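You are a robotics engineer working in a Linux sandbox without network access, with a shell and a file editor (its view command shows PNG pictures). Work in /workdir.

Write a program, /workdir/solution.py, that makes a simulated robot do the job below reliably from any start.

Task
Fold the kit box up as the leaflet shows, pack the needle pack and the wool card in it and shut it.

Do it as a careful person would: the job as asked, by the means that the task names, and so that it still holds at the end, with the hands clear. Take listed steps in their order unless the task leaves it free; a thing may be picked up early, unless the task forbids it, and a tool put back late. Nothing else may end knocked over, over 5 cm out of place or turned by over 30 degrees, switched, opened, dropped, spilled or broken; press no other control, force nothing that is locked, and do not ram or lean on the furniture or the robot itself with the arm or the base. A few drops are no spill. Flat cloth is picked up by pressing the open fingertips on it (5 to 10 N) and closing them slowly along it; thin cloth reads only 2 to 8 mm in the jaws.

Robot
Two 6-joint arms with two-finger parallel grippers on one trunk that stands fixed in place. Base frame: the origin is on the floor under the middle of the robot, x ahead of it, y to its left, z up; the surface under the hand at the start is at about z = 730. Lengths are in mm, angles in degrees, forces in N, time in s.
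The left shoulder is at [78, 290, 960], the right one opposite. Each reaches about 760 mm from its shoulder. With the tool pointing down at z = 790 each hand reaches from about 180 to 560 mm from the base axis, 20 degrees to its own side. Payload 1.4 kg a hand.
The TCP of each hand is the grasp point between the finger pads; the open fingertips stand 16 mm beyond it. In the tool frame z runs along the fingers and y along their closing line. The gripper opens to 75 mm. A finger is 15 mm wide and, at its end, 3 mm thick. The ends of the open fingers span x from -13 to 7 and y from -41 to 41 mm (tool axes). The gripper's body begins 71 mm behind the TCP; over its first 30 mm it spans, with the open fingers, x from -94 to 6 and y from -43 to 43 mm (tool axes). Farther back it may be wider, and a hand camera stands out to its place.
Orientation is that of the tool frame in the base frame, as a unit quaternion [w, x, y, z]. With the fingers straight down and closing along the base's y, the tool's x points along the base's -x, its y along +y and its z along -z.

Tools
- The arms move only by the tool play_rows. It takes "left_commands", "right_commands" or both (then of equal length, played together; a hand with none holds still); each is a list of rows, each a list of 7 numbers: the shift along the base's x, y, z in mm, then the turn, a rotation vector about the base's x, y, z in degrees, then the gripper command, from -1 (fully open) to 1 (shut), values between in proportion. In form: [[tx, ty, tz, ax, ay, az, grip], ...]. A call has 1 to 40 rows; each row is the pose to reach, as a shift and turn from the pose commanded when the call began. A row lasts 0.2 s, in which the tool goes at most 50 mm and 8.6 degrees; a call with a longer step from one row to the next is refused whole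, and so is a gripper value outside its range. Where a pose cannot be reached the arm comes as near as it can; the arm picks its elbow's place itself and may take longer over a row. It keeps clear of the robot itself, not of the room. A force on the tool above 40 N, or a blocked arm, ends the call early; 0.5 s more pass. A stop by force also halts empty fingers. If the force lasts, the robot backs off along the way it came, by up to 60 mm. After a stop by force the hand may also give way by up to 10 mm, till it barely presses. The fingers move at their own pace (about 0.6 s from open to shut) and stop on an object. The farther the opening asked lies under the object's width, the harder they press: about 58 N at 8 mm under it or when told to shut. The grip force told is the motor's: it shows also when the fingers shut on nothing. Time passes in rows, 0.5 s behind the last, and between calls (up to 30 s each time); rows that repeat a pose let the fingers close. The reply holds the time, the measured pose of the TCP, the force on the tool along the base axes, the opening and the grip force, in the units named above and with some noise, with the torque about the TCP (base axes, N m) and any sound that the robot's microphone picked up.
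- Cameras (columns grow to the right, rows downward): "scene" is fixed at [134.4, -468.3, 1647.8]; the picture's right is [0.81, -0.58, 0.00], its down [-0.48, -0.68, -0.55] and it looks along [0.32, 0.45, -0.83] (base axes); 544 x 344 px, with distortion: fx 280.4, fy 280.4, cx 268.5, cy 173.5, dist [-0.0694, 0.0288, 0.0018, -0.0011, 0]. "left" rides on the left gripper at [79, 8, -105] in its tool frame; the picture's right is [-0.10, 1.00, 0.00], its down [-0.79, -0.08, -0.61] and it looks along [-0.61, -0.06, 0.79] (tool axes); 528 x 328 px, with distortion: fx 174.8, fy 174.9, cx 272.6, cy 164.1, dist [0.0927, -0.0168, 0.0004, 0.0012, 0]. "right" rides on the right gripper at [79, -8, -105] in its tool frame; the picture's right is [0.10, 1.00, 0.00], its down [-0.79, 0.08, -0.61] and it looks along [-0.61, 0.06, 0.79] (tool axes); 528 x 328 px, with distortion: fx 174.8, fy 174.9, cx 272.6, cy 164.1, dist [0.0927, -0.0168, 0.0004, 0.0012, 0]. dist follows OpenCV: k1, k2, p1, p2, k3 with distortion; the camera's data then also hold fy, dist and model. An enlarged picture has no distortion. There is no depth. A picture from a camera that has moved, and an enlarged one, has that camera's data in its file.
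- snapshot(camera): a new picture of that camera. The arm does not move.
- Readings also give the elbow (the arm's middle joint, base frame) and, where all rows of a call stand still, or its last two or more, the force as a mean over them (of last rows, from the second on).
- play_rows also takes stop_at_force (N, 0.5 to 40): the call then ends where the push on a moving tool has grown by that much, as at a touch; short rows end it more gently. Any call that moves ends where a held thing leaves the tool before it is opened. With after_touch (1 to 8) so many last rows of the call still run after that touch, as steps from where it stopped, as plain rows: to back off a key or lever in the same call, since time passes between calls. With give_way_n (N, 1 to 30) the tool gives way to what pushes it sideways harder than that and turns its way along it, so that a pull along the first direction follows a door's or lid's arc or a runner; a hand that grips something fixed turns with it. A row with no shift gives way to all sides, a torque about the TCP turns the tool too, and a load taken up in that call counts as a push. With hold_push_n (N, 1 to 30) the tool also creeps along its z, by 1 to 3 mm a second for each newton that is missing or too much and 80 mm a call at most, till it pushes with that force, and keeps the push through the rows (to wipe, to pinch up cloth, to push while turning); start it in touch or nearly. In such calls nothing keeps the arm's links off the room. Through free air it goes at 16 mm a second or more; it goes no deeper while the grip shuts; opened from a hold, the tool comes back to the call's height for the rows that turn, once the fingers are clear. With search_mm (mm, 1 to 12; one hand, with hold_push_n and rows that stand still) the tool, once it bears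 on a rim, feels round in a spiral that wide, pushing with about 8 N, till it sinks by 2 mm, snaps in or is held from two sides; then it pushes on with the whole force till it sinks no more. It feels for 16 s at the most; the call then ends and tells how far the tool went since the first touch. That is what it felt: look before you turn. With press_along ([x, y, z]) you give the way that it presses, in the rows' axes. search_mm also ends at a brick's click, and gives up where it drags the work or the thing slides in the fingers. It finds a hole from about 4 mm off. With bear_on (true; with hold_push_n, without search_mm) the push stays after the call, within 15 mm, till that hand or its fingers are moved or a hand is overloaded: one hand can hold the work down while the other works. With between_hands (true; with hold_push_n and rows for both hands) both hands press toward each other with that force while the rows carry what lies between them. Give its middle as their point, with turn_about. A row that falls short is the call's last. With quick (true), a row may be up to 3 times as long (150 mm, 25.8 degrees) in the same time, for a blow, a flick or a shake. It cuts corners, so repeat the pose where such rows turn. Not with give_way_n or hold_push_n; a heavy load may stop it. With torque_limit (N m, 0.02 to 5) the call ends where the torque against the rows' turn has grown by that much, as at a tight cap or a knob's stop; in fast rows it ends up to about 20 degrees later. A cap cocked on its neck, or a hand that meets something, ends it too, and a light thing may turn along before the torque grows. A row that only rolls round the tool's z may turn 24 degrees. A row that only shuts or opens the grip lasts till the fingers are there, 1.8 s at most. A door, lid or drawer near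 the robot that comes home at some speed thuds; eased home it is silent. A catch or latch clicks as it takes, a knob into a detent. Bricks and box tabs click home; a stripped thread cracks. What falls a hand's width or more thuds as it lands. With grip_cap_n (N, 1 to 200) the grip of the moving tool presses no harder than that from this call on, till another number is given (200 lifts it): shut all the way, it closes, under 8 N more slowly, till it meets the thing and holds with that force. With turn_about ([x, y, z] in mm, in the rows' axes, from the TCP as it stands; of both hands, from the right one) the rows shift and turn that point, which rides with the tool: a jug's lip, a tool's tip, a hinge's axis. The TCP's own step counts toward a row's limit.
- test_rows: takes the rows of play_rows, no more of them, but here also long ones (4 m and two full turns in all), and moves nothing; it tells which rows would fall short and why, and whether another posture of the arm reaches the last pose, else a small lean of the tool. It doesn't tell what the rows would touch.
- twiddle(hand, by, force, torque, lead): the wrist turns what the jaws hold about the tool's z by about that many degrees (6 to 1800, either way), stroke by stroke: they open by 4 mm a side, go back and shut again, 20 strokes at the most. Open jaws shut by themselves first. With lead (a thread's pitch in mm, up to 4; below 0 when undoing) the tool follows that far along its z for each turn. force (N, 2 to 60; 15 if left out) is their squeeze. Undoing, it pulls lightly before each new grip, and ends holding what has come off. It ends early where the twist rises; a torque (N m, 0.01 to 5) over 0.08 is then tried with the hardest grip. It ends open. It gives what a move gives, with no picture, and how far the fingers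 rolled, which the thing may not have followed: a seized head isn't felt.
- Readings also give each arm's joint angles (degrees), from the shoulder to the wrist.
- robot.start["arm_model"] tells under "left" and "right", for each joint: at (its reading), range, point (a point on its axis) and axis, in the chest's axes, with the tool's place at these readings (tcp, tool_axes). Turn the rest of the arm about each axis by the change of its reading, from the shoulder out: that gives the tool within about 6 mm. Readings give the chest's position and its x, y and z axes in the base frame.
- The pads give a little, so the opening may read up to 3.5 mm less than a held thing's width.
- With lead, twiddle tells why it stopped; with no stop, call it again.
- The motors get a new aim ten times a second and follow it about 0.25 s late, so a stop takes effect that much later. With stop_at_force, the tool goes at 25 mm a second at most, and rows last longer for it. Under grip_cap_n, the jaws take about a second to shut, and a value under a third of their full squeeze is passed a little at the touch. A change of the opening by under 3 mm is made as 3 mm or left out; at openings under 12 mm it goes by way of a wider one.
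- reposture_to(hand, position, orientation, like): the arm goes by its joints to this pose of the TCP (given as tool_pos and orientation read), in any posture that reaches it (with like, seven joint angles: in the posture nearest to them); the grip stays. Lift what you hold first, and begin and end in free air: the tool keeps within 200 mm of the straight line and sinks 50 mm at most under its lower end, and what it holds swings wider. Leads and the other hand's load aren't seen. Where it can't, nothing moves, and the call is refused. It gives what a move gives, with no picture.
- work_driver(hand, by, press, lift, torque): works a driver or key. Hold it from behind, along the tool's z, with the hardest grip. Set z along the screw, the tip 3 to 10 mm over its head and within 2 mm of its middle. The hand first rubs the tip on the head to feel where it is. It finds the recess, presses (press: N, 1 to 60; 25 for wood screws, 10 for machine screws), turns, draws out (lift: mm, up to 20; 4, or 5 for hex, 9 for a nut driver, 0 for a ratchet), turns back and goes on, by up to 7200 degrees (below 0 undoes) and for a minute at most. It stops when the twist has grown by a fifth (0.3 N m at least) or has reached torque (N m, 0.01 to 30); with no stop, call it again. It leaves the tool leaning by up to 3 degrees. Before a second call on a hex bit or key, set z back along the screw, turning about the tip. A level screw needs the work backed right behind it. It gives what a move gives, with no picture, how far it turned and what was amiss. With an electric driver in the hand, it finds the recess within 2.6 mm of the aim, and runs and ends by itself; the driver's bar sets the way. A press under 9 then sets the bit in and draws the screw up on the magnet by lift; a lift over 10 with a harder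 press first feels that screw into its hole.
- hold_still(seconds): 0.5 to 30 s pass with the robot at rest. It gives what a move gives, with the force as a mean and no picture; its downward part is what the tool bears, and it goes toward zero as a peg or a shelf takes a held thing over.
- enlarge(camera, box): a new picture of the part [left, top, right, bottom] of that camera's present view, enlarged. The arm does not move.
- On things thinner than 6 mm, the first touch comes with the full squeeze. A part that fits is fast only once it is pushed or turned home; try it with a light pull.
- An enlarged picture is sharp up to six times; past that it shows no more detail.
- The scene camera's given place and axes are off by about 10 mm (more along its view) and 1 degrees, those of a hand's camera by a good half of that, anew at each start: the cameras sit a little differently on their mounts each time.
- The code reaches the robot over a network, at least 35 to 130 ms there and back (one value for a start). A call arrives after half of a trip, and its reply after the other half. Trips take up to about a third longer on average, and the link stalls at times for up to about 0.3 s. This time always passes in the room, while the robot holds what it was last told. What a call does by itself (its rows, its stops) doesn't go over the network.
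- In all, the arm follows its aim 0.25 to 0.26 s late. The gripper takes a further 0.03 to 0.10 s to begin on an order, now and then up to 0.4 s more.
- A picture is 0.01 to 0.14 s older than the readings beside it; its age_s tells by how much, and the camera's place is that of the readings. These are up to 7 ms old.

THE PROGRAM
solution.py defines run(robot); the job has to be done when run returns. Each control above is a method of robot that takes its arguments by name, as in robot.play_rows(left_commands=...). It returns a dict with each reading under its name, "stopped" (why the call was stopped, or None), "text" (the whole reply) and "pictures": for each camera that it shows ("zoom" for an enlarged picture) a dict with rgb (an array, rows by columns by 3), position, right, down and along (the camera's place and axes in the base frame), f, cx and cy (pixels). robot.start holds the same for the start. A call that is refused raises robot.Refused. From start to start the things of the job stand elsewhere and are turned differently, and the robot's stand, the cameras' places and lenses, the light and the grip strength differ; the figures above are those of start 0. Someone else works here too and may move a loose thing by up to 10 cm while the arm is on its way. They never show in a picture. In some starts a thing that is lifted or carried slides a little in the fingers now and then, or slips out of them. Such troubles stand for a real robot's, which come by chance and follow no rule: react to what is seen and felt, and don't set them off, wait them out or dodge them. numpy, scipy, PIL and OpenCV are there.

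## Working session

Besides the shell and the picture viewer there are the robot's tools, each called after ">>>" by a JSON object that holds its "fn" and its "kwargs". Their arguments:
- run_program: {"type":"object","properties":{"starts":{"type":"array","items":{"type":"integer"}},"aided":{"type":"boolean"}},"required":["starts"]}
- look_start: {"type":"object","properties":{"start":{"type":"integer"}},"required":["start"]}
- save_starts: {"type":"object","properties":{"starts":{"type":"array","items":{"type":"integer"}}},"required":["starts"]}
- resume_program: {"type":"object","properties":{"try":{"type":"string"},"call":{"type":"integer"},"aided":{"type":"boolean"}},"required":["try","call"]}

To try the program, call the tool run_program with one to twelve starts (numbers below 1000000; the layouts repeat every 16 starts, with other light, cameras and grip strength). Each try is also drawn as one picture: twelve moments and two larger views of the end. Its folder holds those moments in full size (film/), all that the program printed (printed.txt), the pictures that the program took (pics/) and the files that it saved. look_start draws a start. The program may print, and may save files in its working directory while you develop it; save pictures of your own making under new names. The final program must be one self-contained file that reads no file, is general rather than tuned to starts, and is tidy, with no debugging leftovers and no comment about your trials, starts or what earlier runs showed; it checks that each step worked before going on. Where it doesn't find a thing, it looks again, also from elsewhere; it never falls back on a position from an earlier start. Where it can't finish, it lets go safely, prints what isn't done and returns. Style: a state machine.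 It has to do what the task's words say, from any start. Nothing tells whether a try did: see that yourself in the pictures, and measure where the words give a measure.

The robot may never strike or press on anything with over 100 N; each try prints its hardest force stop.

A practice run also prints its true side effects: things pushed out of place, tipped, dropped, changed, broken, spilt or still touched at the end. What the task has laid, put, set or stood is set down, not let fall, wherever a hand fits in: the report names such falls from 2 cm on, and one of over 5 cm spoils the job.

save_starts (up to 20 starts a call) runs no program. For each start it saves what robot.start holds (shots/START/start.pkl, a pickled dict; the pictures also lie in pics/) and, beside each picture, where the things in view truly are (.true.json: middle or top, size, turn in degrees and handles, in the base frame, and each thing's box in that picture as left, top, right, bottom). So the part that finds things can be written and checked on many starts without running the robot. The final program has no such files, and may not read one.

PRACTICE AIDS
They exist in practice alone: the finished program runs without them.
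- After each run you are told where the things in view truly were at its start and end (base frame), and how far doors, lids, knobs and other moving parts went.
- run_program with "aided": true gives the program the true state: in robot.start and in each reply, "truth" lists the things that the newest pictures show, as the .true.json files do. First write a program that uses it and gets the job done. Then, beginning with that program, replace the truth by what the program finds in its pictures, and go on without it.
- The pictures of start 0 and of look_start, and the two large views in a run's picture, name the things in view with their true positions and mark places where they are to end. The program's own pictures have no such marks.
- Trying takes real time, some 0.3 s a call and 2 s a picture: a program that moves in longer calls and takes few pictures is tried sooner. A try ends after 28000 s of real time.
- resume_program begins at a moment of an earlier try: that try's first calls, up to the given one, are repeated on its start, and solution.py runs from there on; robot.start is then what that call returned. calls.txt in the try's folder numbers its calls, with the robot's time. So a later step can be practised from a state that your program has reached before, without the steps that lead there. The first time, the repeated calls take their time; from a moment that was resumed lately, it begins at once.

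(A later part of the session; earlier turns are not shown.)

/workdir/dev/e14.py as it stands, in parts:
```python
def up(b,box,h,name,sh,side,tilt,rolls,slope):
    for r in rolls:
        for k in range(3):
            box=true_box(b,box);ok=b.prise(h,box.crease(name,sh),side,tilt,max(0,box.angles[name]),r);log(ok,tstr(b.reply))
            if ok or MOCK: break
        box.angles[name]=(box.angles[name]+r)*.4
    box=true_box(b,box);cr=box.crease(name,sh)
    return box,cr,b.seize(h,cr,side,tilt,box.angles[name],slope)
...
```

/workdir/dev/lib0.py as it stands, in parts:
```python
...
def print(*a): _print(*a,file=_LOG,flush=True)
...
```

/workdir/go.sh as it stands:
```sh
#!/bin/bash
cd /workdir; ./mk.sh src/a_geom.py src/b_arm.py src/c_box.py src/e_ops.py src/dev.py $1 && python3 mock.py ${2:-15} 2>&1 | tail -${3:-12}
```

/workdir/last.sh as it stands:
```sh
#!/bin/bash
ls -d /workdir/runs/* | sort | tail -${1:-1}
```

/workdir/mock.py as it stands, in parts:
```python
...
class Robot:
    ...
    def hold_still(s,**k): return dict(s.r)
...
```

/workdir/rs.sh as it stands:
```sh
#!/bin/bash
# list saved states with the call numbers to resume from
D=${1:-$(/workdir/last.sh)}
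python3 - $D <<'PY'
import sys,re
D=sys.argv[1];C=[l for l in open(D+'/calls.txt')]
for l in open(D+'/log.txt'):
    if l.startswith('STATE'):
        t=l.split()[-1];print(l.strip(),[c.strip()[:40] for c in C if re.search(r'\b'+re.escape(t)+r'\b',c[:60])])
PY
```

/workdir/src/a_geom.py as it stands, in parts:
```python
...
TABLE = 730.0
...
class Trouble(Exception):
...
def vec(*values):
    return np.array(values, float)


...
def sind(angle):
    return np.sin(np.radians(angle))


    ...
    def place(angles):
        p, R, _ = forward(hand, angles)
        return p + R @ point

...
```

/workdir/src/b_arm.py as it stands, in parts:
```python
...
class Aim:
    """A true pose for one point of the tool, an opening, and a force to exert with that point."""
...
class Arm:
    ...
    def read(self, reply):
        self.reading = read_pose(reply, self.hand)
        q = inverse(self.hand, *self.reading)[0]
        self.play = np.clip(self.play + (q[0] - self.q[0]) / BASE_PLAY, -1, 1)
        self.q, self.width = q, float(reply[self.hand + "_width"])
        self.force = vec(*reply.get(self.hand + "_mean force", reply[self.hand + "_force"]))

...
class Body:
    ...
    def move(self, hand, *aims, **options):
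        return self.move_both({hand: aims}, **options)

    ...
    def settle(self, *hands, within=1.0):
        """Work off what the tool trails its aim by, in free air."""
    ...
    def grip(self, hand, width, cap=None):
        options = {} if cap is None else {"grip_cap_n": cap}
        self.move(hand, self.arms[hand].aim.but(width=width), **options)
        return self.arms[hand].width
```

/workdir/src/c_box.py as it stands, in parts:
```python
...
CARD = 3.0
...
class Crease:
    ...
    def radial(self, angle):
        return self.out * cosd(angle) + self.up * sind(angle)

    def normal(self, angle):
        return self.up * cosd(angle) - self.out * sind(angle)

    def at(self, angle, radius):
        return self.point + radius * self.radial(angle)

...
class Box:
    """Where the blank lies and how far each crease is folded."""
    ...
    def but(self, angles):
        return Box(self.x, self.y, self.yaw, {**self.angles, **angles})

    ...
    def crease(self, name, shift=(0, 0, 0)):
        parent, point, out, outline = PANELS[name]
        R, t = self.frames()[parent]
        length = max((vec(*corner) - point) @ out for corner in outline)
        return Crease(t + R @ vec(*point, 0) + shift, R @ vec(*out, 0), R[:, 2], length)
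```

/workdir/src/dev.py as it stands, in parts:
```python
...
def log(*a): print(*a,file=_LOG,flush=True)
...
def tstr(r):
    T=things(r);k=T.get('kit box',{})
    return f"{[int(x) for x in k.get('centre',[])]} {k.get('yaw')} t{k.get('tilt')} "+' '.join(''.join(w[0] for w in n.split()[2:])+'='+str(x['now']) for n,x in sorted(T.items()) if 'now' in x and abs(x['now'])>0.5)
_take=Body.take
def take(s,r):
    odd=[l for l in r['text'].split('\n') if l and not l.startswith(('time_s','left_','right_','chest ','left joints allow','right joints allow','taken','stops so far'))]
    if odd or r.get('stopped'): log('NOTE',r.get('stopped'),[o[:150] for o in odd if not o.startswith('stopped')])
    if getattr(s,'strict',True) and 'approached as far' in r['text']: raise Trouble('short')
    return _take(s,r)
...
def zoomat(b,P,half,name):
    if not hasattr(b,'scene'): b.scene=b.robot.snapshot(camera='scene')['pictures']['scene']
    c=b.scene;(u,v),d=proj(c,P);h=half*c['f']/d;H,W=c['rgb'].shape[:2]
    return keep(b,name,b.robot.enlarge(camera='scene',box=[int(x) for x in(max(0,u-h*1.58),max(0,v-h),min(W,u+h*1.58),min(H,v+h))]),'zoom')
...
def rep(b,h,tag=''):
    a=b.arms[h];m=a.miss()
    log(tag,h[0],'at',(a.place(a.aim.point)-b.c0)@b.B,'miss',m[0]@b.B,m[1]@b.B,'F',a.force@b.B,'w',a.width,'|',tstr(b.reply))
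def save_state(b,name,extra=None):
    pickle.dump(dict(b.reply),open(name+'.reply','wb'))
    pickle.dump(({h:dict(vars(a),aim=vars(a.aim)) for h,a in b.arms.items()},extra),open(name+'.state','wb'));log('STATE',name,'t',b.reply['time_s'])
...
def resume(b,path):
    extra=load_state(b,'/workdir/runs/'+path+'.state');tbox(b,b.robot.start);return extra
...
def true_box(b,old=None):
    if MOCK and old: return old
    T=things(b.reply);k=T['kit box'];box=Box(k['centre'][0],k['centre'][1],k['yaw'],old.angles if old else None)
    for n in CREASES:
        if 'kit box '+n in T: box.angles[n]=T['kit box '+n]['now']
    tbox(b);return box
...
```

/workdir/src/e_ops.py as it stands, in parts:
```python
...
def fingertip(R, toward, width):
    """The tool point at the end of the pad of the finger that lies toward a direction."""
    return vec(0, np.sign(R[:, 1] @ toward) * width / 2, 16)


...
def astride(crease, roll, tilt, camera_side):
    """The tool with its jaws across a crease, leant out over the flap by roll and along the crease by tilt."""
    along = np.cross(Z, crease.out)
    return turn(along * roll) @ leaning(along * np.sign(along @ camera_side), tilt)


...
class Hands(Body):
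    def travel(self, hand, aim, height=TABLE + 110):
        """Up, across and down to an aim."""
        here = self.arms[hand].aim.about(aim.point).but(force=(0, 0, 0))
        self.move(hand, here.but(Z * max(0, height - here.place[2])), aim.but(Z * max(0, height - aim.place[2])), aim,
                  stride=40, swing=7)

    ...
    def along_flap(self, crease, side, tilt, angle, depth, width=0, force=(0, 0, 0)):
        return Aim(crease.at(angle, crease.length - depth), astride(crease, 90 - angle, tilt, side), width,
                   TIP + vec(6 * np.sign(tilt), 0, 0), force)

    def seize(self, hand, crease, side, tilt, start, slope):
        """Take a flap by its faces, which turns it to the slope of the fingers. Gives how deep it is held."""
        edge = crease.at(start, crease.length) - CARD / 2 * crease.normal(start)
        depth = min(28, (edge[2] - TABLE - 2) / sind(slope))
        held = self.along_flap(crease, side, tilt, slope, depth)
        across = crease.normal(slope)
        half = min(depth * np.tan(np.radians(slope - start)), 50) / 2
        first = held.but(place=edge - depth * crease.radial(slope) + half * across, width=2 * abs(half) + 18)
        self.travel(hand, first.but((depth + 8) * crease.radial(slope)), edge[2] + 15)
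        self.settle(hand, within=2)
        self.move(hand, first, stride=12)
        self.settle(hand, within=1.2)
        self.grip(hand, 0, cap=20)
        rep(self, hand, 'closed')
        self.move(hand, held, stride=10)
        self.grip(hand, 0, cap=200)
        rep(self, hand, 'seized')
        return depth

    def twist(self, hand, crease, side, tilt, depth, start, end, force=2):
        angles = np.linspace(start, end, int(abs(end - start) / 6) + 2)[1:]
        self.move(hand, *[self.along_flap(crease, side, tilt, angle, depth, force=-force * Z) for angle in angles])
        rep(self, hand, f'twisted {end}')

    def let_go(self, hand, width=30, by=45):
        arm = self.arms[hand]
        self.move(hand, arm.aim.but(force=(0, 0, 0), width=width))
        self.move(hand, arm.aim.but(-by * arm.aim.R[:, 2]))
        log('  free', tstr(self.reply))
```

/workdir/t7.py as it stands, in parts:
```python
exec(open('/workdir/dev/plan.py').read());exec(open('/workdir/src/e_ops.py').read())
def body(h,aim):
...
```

```bash
cd /workdir && cut -c1-200 $(./last.sh)/log.txt | head -60
```

```text
rolled from 47.9 l at [-87.9  28.8  -3.9] miss [2.4 1.2 6.6] [-0.3 -0.4 -0.1] F [ 0.2 -0.9 24.4] w 47.9 | [442, 50, 731] -23.0 t0 ls=28.2
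True [443, 50, 731] -23.0 t0 ls=9.8
rolled from 52.1 l at [-89.7  29.1  -4.3] miss [4.3 0.9 7. ] [-0.3 -0.6  0. ] F [-0.1 -0.6 25.1] w 47.2 | [439, 51, 731] -23.0 t0 ls=41.8
True [442, 51, 731] -23.0 t0 ls=18.5
closed l at [-123.4   31.5    5. ] miss [ 2.2 -1.5  0.3] [-0.4 -0.2  0.3] F [-1.3 -0.9  4.2] w 19.1 | [441, 52, 731] -23.0 t0 ls=17.6
seized l at [-98.2  30.2  36.9] miss [-0.6 -0.2 -1.7] [0.  0.4 0.3] F [-0.6 -0.4 -0.7] w 6.6 | [456, 46, 737] -22.0 t3 ls=46.6 rs=1.8
twisted 100 l at [-83.   30.1  36.7] miss [ 2.7 -0.1  0. ] [ 0.3 -0.5  0.1] F [-2.1  0.6  2.4] w 6.6 | [456, 46, 731] -22.0 t0 ls=79.9 rs=1.4
twisted 70 l at [-105.8   32.    31.6] miss [ 7.1 -2.   3.6] [ 0.2 -1.5 -0.2] F [ 1.8 -0.4 -0.4] w 5.6 | [446, 52, 731] -22.0 t0 ls=56.8 rs=1.1
  free [449, 51, 732] -22.0 t0 ls=38.0 rs=1.1
closed l at [-96.7  28.5   6. ] miss [-13.    1.5  -2.3] [0.3 2.8 0.3] F [ 0.1 -0.2  2.8] w 2.3 | [441, 54, 731] -22.0 t0 ls=86.6 rs=1.0
seized l at [-81.9  29.8  25.6] miss [-4.6  0.2 -1.1] [0.2 1.  0.4] F [-1.4  0.2  0.4] w 2.0 | [453, 49, 743] -22.0 t5 ls=83.6 rs=1.3
slid l at [-126.9  -45.5   23.6] miss [-4.3 -2.3  0.9] [-0.3  1.1  0.3] F [ 1.9 -0.9 -0.9] w 2.0 | [405, 71, 741] 28.0 t5 ls=84.6 rs=1.4
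twisted 140 l at [-116.9  -30.5    8.9] miss [-2.9 -3.7  7.4] [-1.4  1.9  1.1] F [-3.6 -0.6  1.2] w 2.0 | [417, 76, 734] 27.0 t1 lbe=-1.0 lfe=-0.9 ls=135.9 rs=1.3
held l at [-116.2  -29.8    8.6] miss [-3.6 -4.4  7.7] [-1.3  1.9  1.1] F [-1.9 -0.7  1.4] w 2.0 | [418, 76, 733] 27.0 t1 lbe=-2.3 lfe=-2.2 ls=136.2 rs=1.3
held l at [-115.9  -29.6    8.3] miss [-3.9 -4.6  7.9] [-1.4  1.8  1.1] F [-1.7 -0.6  1.2] w 2.0 | [418, 76, 733] 27.0 t1 lbe=-2.5 lfe=-2.4 ls=136.3 rs=1.3
twisted 90 l at [-134.3  -45.9   18.9] miss [ 3.1 -1.8  5.6] [ 0.  -0.9 -0.2] F [ 1.5  0.4 -0.8] w 2.0 | [397, 74, 739] 28.0 t3 bw=-1.6 lbe=-1.2 lfe=-1.2 ls=88.1 rfe=1.2 rs=1.2
  free [356, 71, 732] 30.0 t0 lbe=-1.2 lfe=-1.2 ls=81.1 rfe=1.1 rs=1.1
STATE near t 105.3
rolled from 51.8 l at [80.8 30.5 -4.7] miss [ 4.7 -0.5  7.4] [ 0.4 -1.5  0.6] F [ 2.6 -1.5 22.9] w 47.2 | [357, 71, 731] 30.0 t0 lbe=-1.2 lfe=-1.2 ls=81.0 rfe=1.1 rlw=1.0 rs=28.2
True [352, 68, 732] 30.0 t0 lbe=-1.2 lfe=-1.2 ls=80.8 rfe=1.0 rlw=1.0 rs=10.2
rolled from 52.1 l at [79.9 27.5 -6.8] miss [5.6 2.5 9.5] [ 0.7 -1.9  0.5] F [ 1.5 -0.9 26.7] w 46.5 | [353, 69, 731] 30.0 t0 lbe=-1.2 lfe=-1.2 ls=80.7 rfe=0.9 rlw=1.0 rs=57.8
True [351, 69, 731] 30.0 t0 lbe=-1.2 lfe=-1.1 ls=80.7 rfe=0.9 rlw=1.0 rs=28.8
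closed l at [97.5 33.5 18.2] miss [ 16.5  -3.5 -13. ] [-0.7 -4.3 -0.6] F [ 0.1 -0.4  5.2] w 2.6 | [353, 70, 731] 31.0 t0 lbe=-1.1 lfe=-1.1 ls=80.7 rfe=0.9 rlw=1.0 rs=69.0
seized l at [84.9 32.5 28.8] miss [ 8.7 -2.5 -0.8] [-0.5 -2.3 -0.3] F [ 0.4 -0.6  0.3] w 2.0 | [345, 65, 736] 30.0 t3 bw=-1.3 lbe=-1.1 lfe=-1.1 ls=80.6 rfe=0.9 rlw=1.0 rs=69.2
twisted 110 l at [70.8 33.7 22.3] miss [ 6.3 -3.7  5. ] [-0.2 -2.  -0.1] F [ 1.1 -1.7  0.5] w 2.0 | [341, 66, 733] 30.0 t1 lbe=-1.1 lfe=-1.1 ls=80.5 rfe=0.9 rlw=1.0 rs=106.5
twisted 80 l at [87.  31.6 25. ] miss [ 4.3 -1.6  3.6] [-0.6 -0.8  0.2] F [-2.   2.   0.4] w 2.0 | [349, 66, 734] 30.0 t1 bw=-0.9 lbe=-1.1 lfe=-1.1 ls=80.5 rfe=0.9 rlw=1.0 rs=77.4
  free [346, 65, 732] 30.0 t0 lbe=-1.1 lfe=-1.1 ls=80.5 rfe=0.9 rlw=0.9 rs=52.7
closed l at [101.4  33.9  14.7] miss [ 6.6 -3.9 -1.5] [-0.9 -1.5  0. ] F [-0.6 -0.2  2.7] w 2.0 | [355, 73, 731] 30.0 t0 lbe=-1.1 lfe=-1.1 ls=80.4 rfe=0.9 rlw=0.9 rs=87.9
seized l at [86.4 33.6 25.6] miss [ 0.1 -3.6 -1.1] [-0.3 -0.4  0. ] F [ 0.1 -0.8 -0.2] w 2.0 | [345, 66, 737] 30.0 t3 bw=-1.3 lbe=-1.1 lfe=-1.1 ls=80.4 rfe=0.9 rlw=0.9 rs=85.6
twisted 142 l at [65.1 31.  11.5] miss [ 3.3 -1.   4.2] [-0.5 -2.2 -0. ] F [0.8 0.6 2.8] w 2.0 | [337, 60, 732] 29.0 t1 lbe=-1.1 lfe=-1.1 ls=80.3 rbe=-2.1 rfe=-2.1 rlw=0.9 rs=138.1
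held l at [64.6 31.1 10.2] miss [ 3.8 -1.1  5.4] [-0.4 -2.2  0. ] F [ 0.4 -0.   2. ] w 2.0 | [337, 60, 732] 29.0 t0 lbe=-1.1 lfe=-1.1 ls=80.3 rbe=-6.3 rfe=-6.1 rlw=0.9 rs=138.8
twisted 85 l at [88.1 33.6 21.2] miss [ 0.4 -3.6  3.2] [-0.3 -0.4  0.3] F [-2.5  2.8  0.4] w 2.0 | [346, 66, 735] 30.0 t2 bw=-0.7 lbe=-1.1 lfe=-1.1 ls=80.3 rbe=-0.9 rfe=-0.9 rlw=0.9 rs=82.3
  free [347, 66, 732] 30.0 t0 lbe=-1.1 lfe=-1.1 ls=80.3 rbe=-0.9 rfe=-0.9 rlw=0.9 rs=82.1
STATE sides t 205.7
```

```bash
cd /workdir && ./rs.sh && python3 - <<'E'
import json,glob
for s in range(16):
    T={}
    for f in glob.glob(f'/workdir/shots/{s}/pics/*.true.json'):
        t=json.load(open(f));T.update({x['name']:x for x in(t['things'] if isinstance(t,dict) else t)})
    print(s,*[f"{n.split()[0]}({T[n]['centre'][0]:.0f},{T[n]['centre'][1]:.0f},{T[n].get('yaw',0):.0f})" for n in T if not n.startswith('kit box ')])
E
python3 - <<'E'
s=open('/workdir/src/e_ops.py').read()
s=s.replace('''        self.move(hand, held, stride=10)
        self.grip(hand, 0, cap=200)
''','''        if self.arms[hand].width < 5:
            depth = crease.length - (self.arms[hand].place(held.point)[2] - crease.point[2]) / sind(slope)
        self.move(hand, self.along_flap(crease, side, tilt, slope, depth), stride=10, grip_cap_n=200)
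''')
s+='''
    def flatten(self, hand, crease, side, tilt, depth, start, wait):
        """From a hold on a flap that leans far in, open the jaws and press it down with the upper fingertip."""
        radius = crease.length - depth

        def aim(angle, roll, width, force):
            R = astride(crease, roll, tilt, side)
            return Aim(crease.at(angle, radius) - CARD / 2 * crease.normal(angle), R, width,
                       fingertip(R, crease.out, width) + vec(6 * np.sign(tilt), 0, 0), -force * Z)

        self.move(hand, aim(start, 90 - start, 4, 8))
        for t in (0.25, 0.5, 0.75, 1):
            self.move(hand, aim(start + 5 * t, (90 - start) * (1 - t), 4 + (depth + 8) * t, 11))
            rep(self, hand, t)
        self.move(hand, aim(170, 6, depth + 12, 15))
        rep(self, hand, 'pressed')
        for seconds in wait:
            self.take(self.robot.hold_still(seconds=seconds))
            rep(self, hand, 'held')
        self.move(hand, aim(150, 6, depth + 12, 6), aim(130, 6, depth + 22, 0).but(width=depth + 22), stride=8)
        self.move(hand, aim(110, 6, depth + 22, 0).but(40 * Z))
        log('  free', tstr(self.reply))
'''
open('/workdir/src/e_ops.py','w').write(s)
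s=open('/workdir/dev/e14.py').read()
s=s[:s.index('def run')]
open('/workdir/dev/common.py','w').write(s+'''
def shift(b,box,h,name,goal,sh=30):
    box=true_box(b,box);a=box.angles[name];d=b.seize(h,box.crease(name,sh*box.back),box.back*(1 if h=='left' else -1),0,a,90)
    box=Box(*goal,box.angles)
    b.move(h,b.along_flap(box.crease(name,sh*box.back),box.back*(1 if h=='left' else -1),0,88,d),stride=15,swing=4);b.settle(h,within=2);b.let_go(h);return true_box(b,box)
def again(b,path):
    resume(b,path);return true_box(b)
''')
E
cat > dev/e15.py <<'E'
def run(robot):
    b=Hands(robot);box=again(b,'029_start15/sides');h='left'
    box=shift(b,box,h,'right side',(385,10,0));save_state(b,'s0')
    name='right lid wing';sh=-5*box.back
    box,cr,d=up(b,box,h,name,sh,box.back,0,(30,50),88)
    b.twist(h,cr,box.back,0,d,88,143);save_state(b,'s1')
    b.flatten(h,cr,box.back,0,d,143,(5,))
    zoomat(b,box.place(0,150),200,'z0')
E
sed -i 's#src/dev.py \$1#src/dev.py dev/common.py $1#' go.sh; ./go.sh dev/e15.py 029_start15/sides
```

```text
STATE near t 105.3 ['49 105.3 s play_rows']
STATE sides t 205.7 ['98 205.7 s play_rows']
0 kit(518,38,3) needle(576,-267,-43) wool(592,423,131) thread(627,-540,-90) yellow(515,-810,0)
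1 kit(404,8,32) needle(506,-290,-146) wool(445,330,-92)
2 kit(402,-105,17) needle(501,-377,-116) wool(514,271,-162) thread(527,-640,-90) yellow(415,-910,0)
3 kit(504,-41,141) needle(508,-380,-32) wool(542,315,175)
4 kit(415,18,20) needle(502,-238,60) wool(431,401,16) thread(527,-540,-90)
5 kit(406,194,174) needle(484,-218,29) wool(430,486,71) thread(527,-440,-90) yellow(415,-710,0)
6 kit(375,128,-3) needle(472,-206,-117) wool(490,497,-166)
7 kit(437,-26,-3) needle(560,-330,102) wool(488,358,-7)
8 kit(512,70,-173) needle(659,-326,150) wool(578,352,-74) thread(677,-540,-90) yellow(565,-810,0)
9 kit(368,71,35) needle(400,-234,-7) wool(466,472,154)
10 kit(463,-15,-11) needle(587,-294,-75) wool(600,351,-35)
11 kit(416,-19,19) needle(476,-303,166) wool(447,360,-44)
12 kit(426,23,11) needle(486,-282,149) wool(454,383,6) thread(577,-540,-90) yellow(465,-810,0)
13 kit(437,-40,-7) needle(436,-327,-57) wool(612,381,-78)
14 kit(452,-86,-27) needle(579,-345,-76) wool(528,324,37)
15 kit(443,50,-23) needle(490,-221,-45) wool(515,435,-1)
call 27 line 652 left low
mock ok 64 calls
```

>>> {"fn": "resume_program", "kwargs": {"try": "029_start15", "call": 98, "aided": true}}

```text
start 15: the program ran to its end; ended at 316 s after 71 calls; force stops 0; side effects: none; picture: runs/030_start15/film.png
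truly, at the start (base frame, mm): kit box middle [443.0, 50.0, 731.0], turned -23.0 degrees; needle pack middle [490.0, -221.0, 740.0], turned -45.0 degrees; kit box inside top [443.0, 52.0, 733.0], turned -23.0 degrees; wool card middle [515.0, 435.0, 739.0], turned -1.0 degrees; kit box left back ear middle [379.0, 187.0, 731.0], turned to 0.0 degrees (shut 90.0, open 0.0); kit box left lid wing middle [427.0, 276.0, 731.0], turned to 0.0 degrees (shut 90.0, open 0.0); kit box back wall middle [482.0, 144.0, 731.0], turned to -0.0 degrees (shut 90.0, open 0.0); kit box left side middle [339.0, 93.0, 731.0], turned to -0.0 degrees (shut 90.0, open 0.0); kit box lid middle [520.0, 234.0, 731.0], turned to 0.0 degrees (shut 90.0, open 0.0); kit box left front ear middle [300.0, -1.0, 731.0], turned to -0.0 degrees (shut 90.0, open 0.0); kit box inner wall middle [381.0, -97.0, 731.0], turned to -0.0 degrees (shut 90.0, open 0.0); kit box wall top middle [392.0, -71.0, 731.0], turned to -0.0 degrees (shut 90.0, open 0.0); kit box front wall middle [403.0, -44.0, 731.0], turned to -0.0 degrees (shut 90.0, open 0.0); kit box lid flap middle [556.0, 319.0, 731.0], turned to 0.0 degrees (shut 90.0, open 0.0); kit box right back ear middle [585.0, 100.0, 731.0], turned to 0.0 degrees (shut 90.0, open 0.0); kit box right lid wing middle [615.0, 197.0, 731.0], turned to 0.0 degrees (shut 90.0, open 0.0)
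truly, at the end (base frame, mm): kit box middle [345.0, -3.0, 732.0], turned 7.0 degrees; needle pack middle [492.0, -233.0, 740.0], turned -40.0 degrees; kit box inside top [345.0, -2.0, 733.0], turned 7.0 degrees; wool card middle [515.0, 435.0, 739.0], turned -1.0 degrees; kit box right lid wing middle [410.0, 208.0, 750.0], turned to 70.3 degrees (shut 90.0, open 0.0); kit box lid middle [322.0, 195.0, 731.0], turned to 0.0 degrees (shut 90.0, open 0.0); kit box right back ear middle [423.0, 108.0, 757.0], turned to -0.8 degrees (shut 90.0, open 0.0); kit box lid flap middle [312.0, 286.0, 732.0], turned to 0.4 degrees (shut 90.0, open 0.0); kit box back wall middle [334.0, 98.0, 732.0], turned to -0.0 degrees (shut 90.0, open 0.0); kit box left lid wing middle [221.0, 186.0, 732.0], turned to 1.3 degrees (shut 90.0, open 0.0); kit box left back ear middle [243.0, 87.0, 757.0], turned to -1.0 degrees (shut 90.0, open 0.0); kit box right side middle [435.0, 7.0, 757.0], turned to 82.0 degrees (shut 90.0, open 0.0); kit box left side middle [255.0, -14.0, 757.0], turned to 79.9 degrees (shut 90.0, open 0.0); kit box inner wall middle [364.0, -162.0, 732.0], turned to 0.0 degrees (shut 90.0, open 0.0); kit box right front ear middle [447.0, -95.0, 757.0], turned to -0.9 degrees (shut 90.0, open 0.0); kit box front wall middle [357.0, -105.0, 732.0], turned to 0.1 degrees (shut 90.0, open 0.0)
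truly, parts that move: kit box left back ear turns from 90 (shut) to 0 (open) degrees: 0 at the start, -2.5 to 0.1 on the way, -1 at the end; kit box left lid wing turns from 90 (shut) to 0 (open) degrees: 0 at the start, 0 to 1.8 on the way, 1.3 at the end; kit box back wall turns from 90 (shut) to 0 (open) degrees: -0 at the start, -1.6 to 0.4 on the way, -0 at the end; kit box left side turns from 90 (shut) to 0 (open) degrees: -0 at the start, -0 to 136.3 on the way, 79.9 at the end; kit box lid turns from 90 (shut) to 0 (open) degrees: 0 at the start, -0.5 to 0.6 on the way, 0 at the end; kit box left front ear turns from 90 (shut) to 0 (open) degrees: -0 at the start, -2.4 to -0 on the way, -1.1 at the end; kit box inner wall turns from 90 (shut) to 0 (open) degrees: -0 at the start, -0 to -0 on the way, 0 at the end; kit box wall top turns from 90 (shut) to 0 (open) degrees: -0 at the start, -0.1 to -0 on the way, 0 at the end
```

```bash
cd /workdir && cut -c1-200 $(./last.sh)/log.txt | sed -E 's/ [lr][bf]e=-?[01]\.[0-9]//g' | head -60
```

```text
closed l at [93.4 30.7 24. ] miss [-0.3 -0.7 -0.2] [0.  0.  0.5] F [ 0.1 -0.1 -0.1] w 2.3 | [352, 70, 732] 30.0 t0 ls=80.2 rlw=0.9 rs=89.7
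seized l at [88.5 29.3 23.9] miss [-2.   0.7  0.1] [0.2 0.1 0.2] F [ 1.2 -0.7 -0.4] w 2.0 | [348, 67, 732] 30.0 t0 ls=80.2 rlw=0.9 rs=89.7
  free [385, 11, 732] 0.0 t0 ls=80.2 rlw=0.9 rs=82.7
STATE s0 t 223.6
NOTE stopped in row 6 (left hand): the arm was blocked (hand on something outside); the commanded pose is now the measured one []
rolled from 46.2 l at [ 85.2 205.2  22.3] miss [5.7 2.3 5.2] [ 0.9 -1.8  0.4] F [-0.3  0.3  0.6] w 12.5 | [383, 11, 732] 0.0 t0 ls=80.2 rlw=12.3 rs=82.5
False [377, 5, 732] 3.0 t0 ls=80.2 rlw=9.4 rs=82.5
rolled from 41.2 l at [ 73.  205.2  -7. ] miss [7.8 2.8 9.6] [ 1.3 -2.5  0.3] F [ 2.3 -0.1 24.4] w 39.6 | [377, 5, 732] 3.0 t0 ls=80.1 rlw=42.3 rs=82.4
True [374, 4, 732] 4.0 t0 ls=80.1 rlw=19.2 rs=82.4
rolled from 43.2 l at [ 69.6 203.9 -13.2] miss [11.1  4.1 15.8] [ 1.1 -3.2  1. ] F [ 1.8 -0.7 23.7] w 36.3 | [374, 4, 732] 4.0 t0 ls=80.1 rlw=73.6 rs=82.4
True [371, 3, 732] 5.0 t0 ls=80.1 rlw=39.4 rs=82.4
closed l at [ 94.  211.3   1.6] miss [ 6.6 -3.2  0.9] [-0.7 -1.3 -0.2] F [-0.4  0.1  1.9] w 2.3 | [381, 5, 732] 5.0 t0 ls=80.0 rlw=85.6 rs=82.2
seized l at [ 84.9 209.6   2.2] miss [-3.3 -1.5 -0.6] [-0.6  0.3  0.2] F [ 2.1 -0.1  1.1] w 2.0 | [373, 4, 731] 5.0 t0 ls=80.0 rlw=87.5 rs=82.2
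twisted 143 l at [ 74.5 210.1   4.8] miss [ 7.  -2.1 -3.3] [-0.7 -1.6 -0.5] F [-1.1  1.6 16.3] w 4.0 | [364, 4, 733] 5.0 t1 llw=1.8 ls=80.0 rlw=133.4 rs=82.1
STATE s1 t 300.3
0.25 l at [ 83.6 207.9   9. ] miss [-1.2  0.1 -6.3] [-0.6  1.  -0.5] F [-5.4  0.9 18.8] w 16.2 | [364, 3, 732] 5.0 t0 llw=1.5 ls=79.9 rlw=108.1 rs=82.1
0.5 l at [ 95.7 206.7  12.9] miss [-13.3   1.4 -10.2] [ 0.1  3.4 -0.1] F [ 0.6  0.1 14.9] w 28.7 | [364, 3, 732] 5.0 t0 llw=1.5 ls=79.9 rlw=79.2 rs=82.1
0.75 l at [108.8 205.3  11.8] miss [-26.4   2.7  -9. ] [-0.1  5.4  0.1] F [ 5.3  0.2 11.3] w 41.9 | [363, 3, 732] 5.0 t0 llw=1.4 ls=79.9 rlw=70.4 rs=82.1
1 l at [105.  202.2   2.9] miss [-22.7   5.8  -0.1] [0.8 4.2 1.2] F [3.7 1.6 5.5] w 55.4 | [349, -3, 731] 6.0 t0 llw=1.4 ls=79.9 rlw=70.3 rs=82.0
pressed l at [101.8 201.8  -4. ] miss [-20.    6.2   7. ] [1.1 3.4 1.4] F [ 4.3  0.6 11.7] w 55.4 | [347, -3, 732] 6.0 t0 llw=1.3 ls=79.9 rlw=70.3 rs=82.0
held l at [101.  201.9  -4.3] miss [-19.2   6.1   7.3] [1.2 3.  1.4] F [ 4.  -0.  12.7] w 55.4 | [346, -3, 732] 6.0 t0 llw=1.3 ls=79.9 rlw=70.3 rs=82.0
  free [345, -3, 732] 7.0 t0 llw=1.3 ls=79.9 rlw=70.3 rs=82.0
```

```bash
cd /workdir && ./rs.sh && python3 - <<'E'
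s=open('/workdir/src/e_ops.py').read()
a=s.index("    def seize(");c=s.index("    def twist(")
s=s[:a]+'''    def seize(self, hand, crease, side, tilt, start, slope, depth=22):
        """Take a flap by its faces, which turns it to the slope of the fingers. Gives how deep it is held."""
        arm = self.arms[hand]
        edge = crease.at(start, crease.length) - CARD / 2 * crease.normal(start)
        along, across = crease.radial(slope), crease.normal(slope)
        reach = (edge - crease.point) @ along
        overlap = min(max(depth - crease.length + reach, 15), (edge[2] - TABLE - 2) / sind(slope))
        half = overlap * np.tan(np.radians(slope - start)) / 2
        first = self.along_flap(crease, side, tilt, slope, depth).but(
            place=edge - overlap * along + half * across, width=2 * abs(half) + 22)
        self.travel(hand, first.but((overlap + 8) * along), edge[2] + 15)
        self.settle(hand, within=2)
        self.move(hand, first, stride=12)
        self.settle(hand, within=1.2)
        self.grip(hand, 0, cap=20)
        rep(self, hand, 'closed')
        depth = overlap
        if arm.width < 5:
            depth = crease.length - (arm.place(first.point)[2] - crease.point[2]) / sind(slope)
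        self.move(hand, self.along_flap(crease, side, tilt, slope, depth), stride=10, grip_cap_n=200)
        rep(self, hand, f'seized {depth:.0f}')
        return depth

'''+s[c:]
open('/workdir/src/e_ops.py','w').write(s)
s=open('/workdir/src/dev.py').read()
s=s.replace("abs(x['now'])>0.5","abs(x['now'])>2.5")
open('/workdir/src/dev.py','w').write(s)
E
cat > dev/e15.py <<'E'
def run(robot):
    b=Hands(robot);box=again(b,'030_start15/s1');h='left'
    name='right lid wing';sh=-5*box.back
    box=Box(390,4,0,box.angles);cr=box.crease(name,sh)
    b.twist(h,cr,box.back,0,40,120,85);b.let_go(h,40);box.angles[name]=70
    box=true_box(b,box);cr=box.crease(name,sh);d=b.seize(h,cr,box.back,0,box.angles[name],90,17)
    b.twist(h,cr,box.back,0,d,90,143);save_state(b,'s1')
    b.flatten(h,cr,box.back,0,d,143,(5,))
    zoomat(b,box.place(0,150),200,'z0');save_state(b,'s2')
E
./go.sh dev/e15.py 030_start15/s1
```

```text
STATE s0 t 223.6 ['114 223.6 s play_rows']
STATE s1 t 300.3 ['158 300.3 s play_rows']
mock ok 17 calls
```

```bash
cd /workdir; ls; wc -l src/*.py dev/common.py dev/e15.py; cat dev/e15.py; cat dev/common.py
```

```text
__pycache__
cal.pkl
cal2.pkl
dev
geo.py
go.sh
last.sh
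log.txt
mk.sh
mock.py
mont.py
pics
rs.sh
runs
shots
solution.py
src
start0
t.py
t2.py
t3.py
t4.py
t5.py
t6.py
t7.py
v
  135 src/a_geom.py
  177 src/b_arm.py
   98 src/c_box.py
   64 src/dev.py
  161 src/e_ops.py
   15 dev/common.py
    9 dev/e15.py
  659 total
def run(robot):
    b=Hands(robot);box=again(b,'030_start15/s1');h='left'
    name='right lid wing';sh=-5*box.back
    box=Box(390,4,0,box.angles);cr=box.crease(name,sh)
    b.twist(h,cr,box.back,0,40,120,85);b.let_go(h,40);box.angles[name]=70
    box=true_box(b,box);cr=box.crease(name,sh);d=b.seize(h,cr,box.back,0,box.angles[name],90,17)
    b.twist(h,cr,box.back,0,d,90,143);save_state(b,'s1')
    b.flatten(h,cr,box.back,0,d,143,(5,))
    zoomat(b,box.place(0,150),200,'z0');save_state(b,'s2')
def up(b,box,h,name,sh,side,tilt,rolls,slope):
    for r in rolls:
        for k in range(3):
            box=true_box(b,box);ok=b.prise(h,box.crease(name,sh),side,tilt,max(0,box.angles[name]),r);log(ok,tstr(b.reply))
            if ok or MOCK: break
        box.angles[name]=(box.angles[name]+r)*.4
    box=true_box(b,box);cr=box.crease(name,sh)
    return box,cr,b.seize(h,cr,side,tilt,box.angles[name],slope)

def shift(b,box,h,name,goal,sh=30):
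    box=true_box(b,box);a=box.angles[name];d=b.seize(h,box.crease(name,sh*box.back),box.back*(1 if h=='left' else -1),0,a,90)
    box=Box(*goal,box.angles)
    b.move(h,b.along_flap(box.crease(name,sh*box.back),box.back*(1 if h=='left' else -1),0,88,d),stride=15,swing=4);b.settle(h,within=2);b.let_go(h);return true_box(b,box)
def again(b,path):
    resume(b,path);return true_box(b)
```

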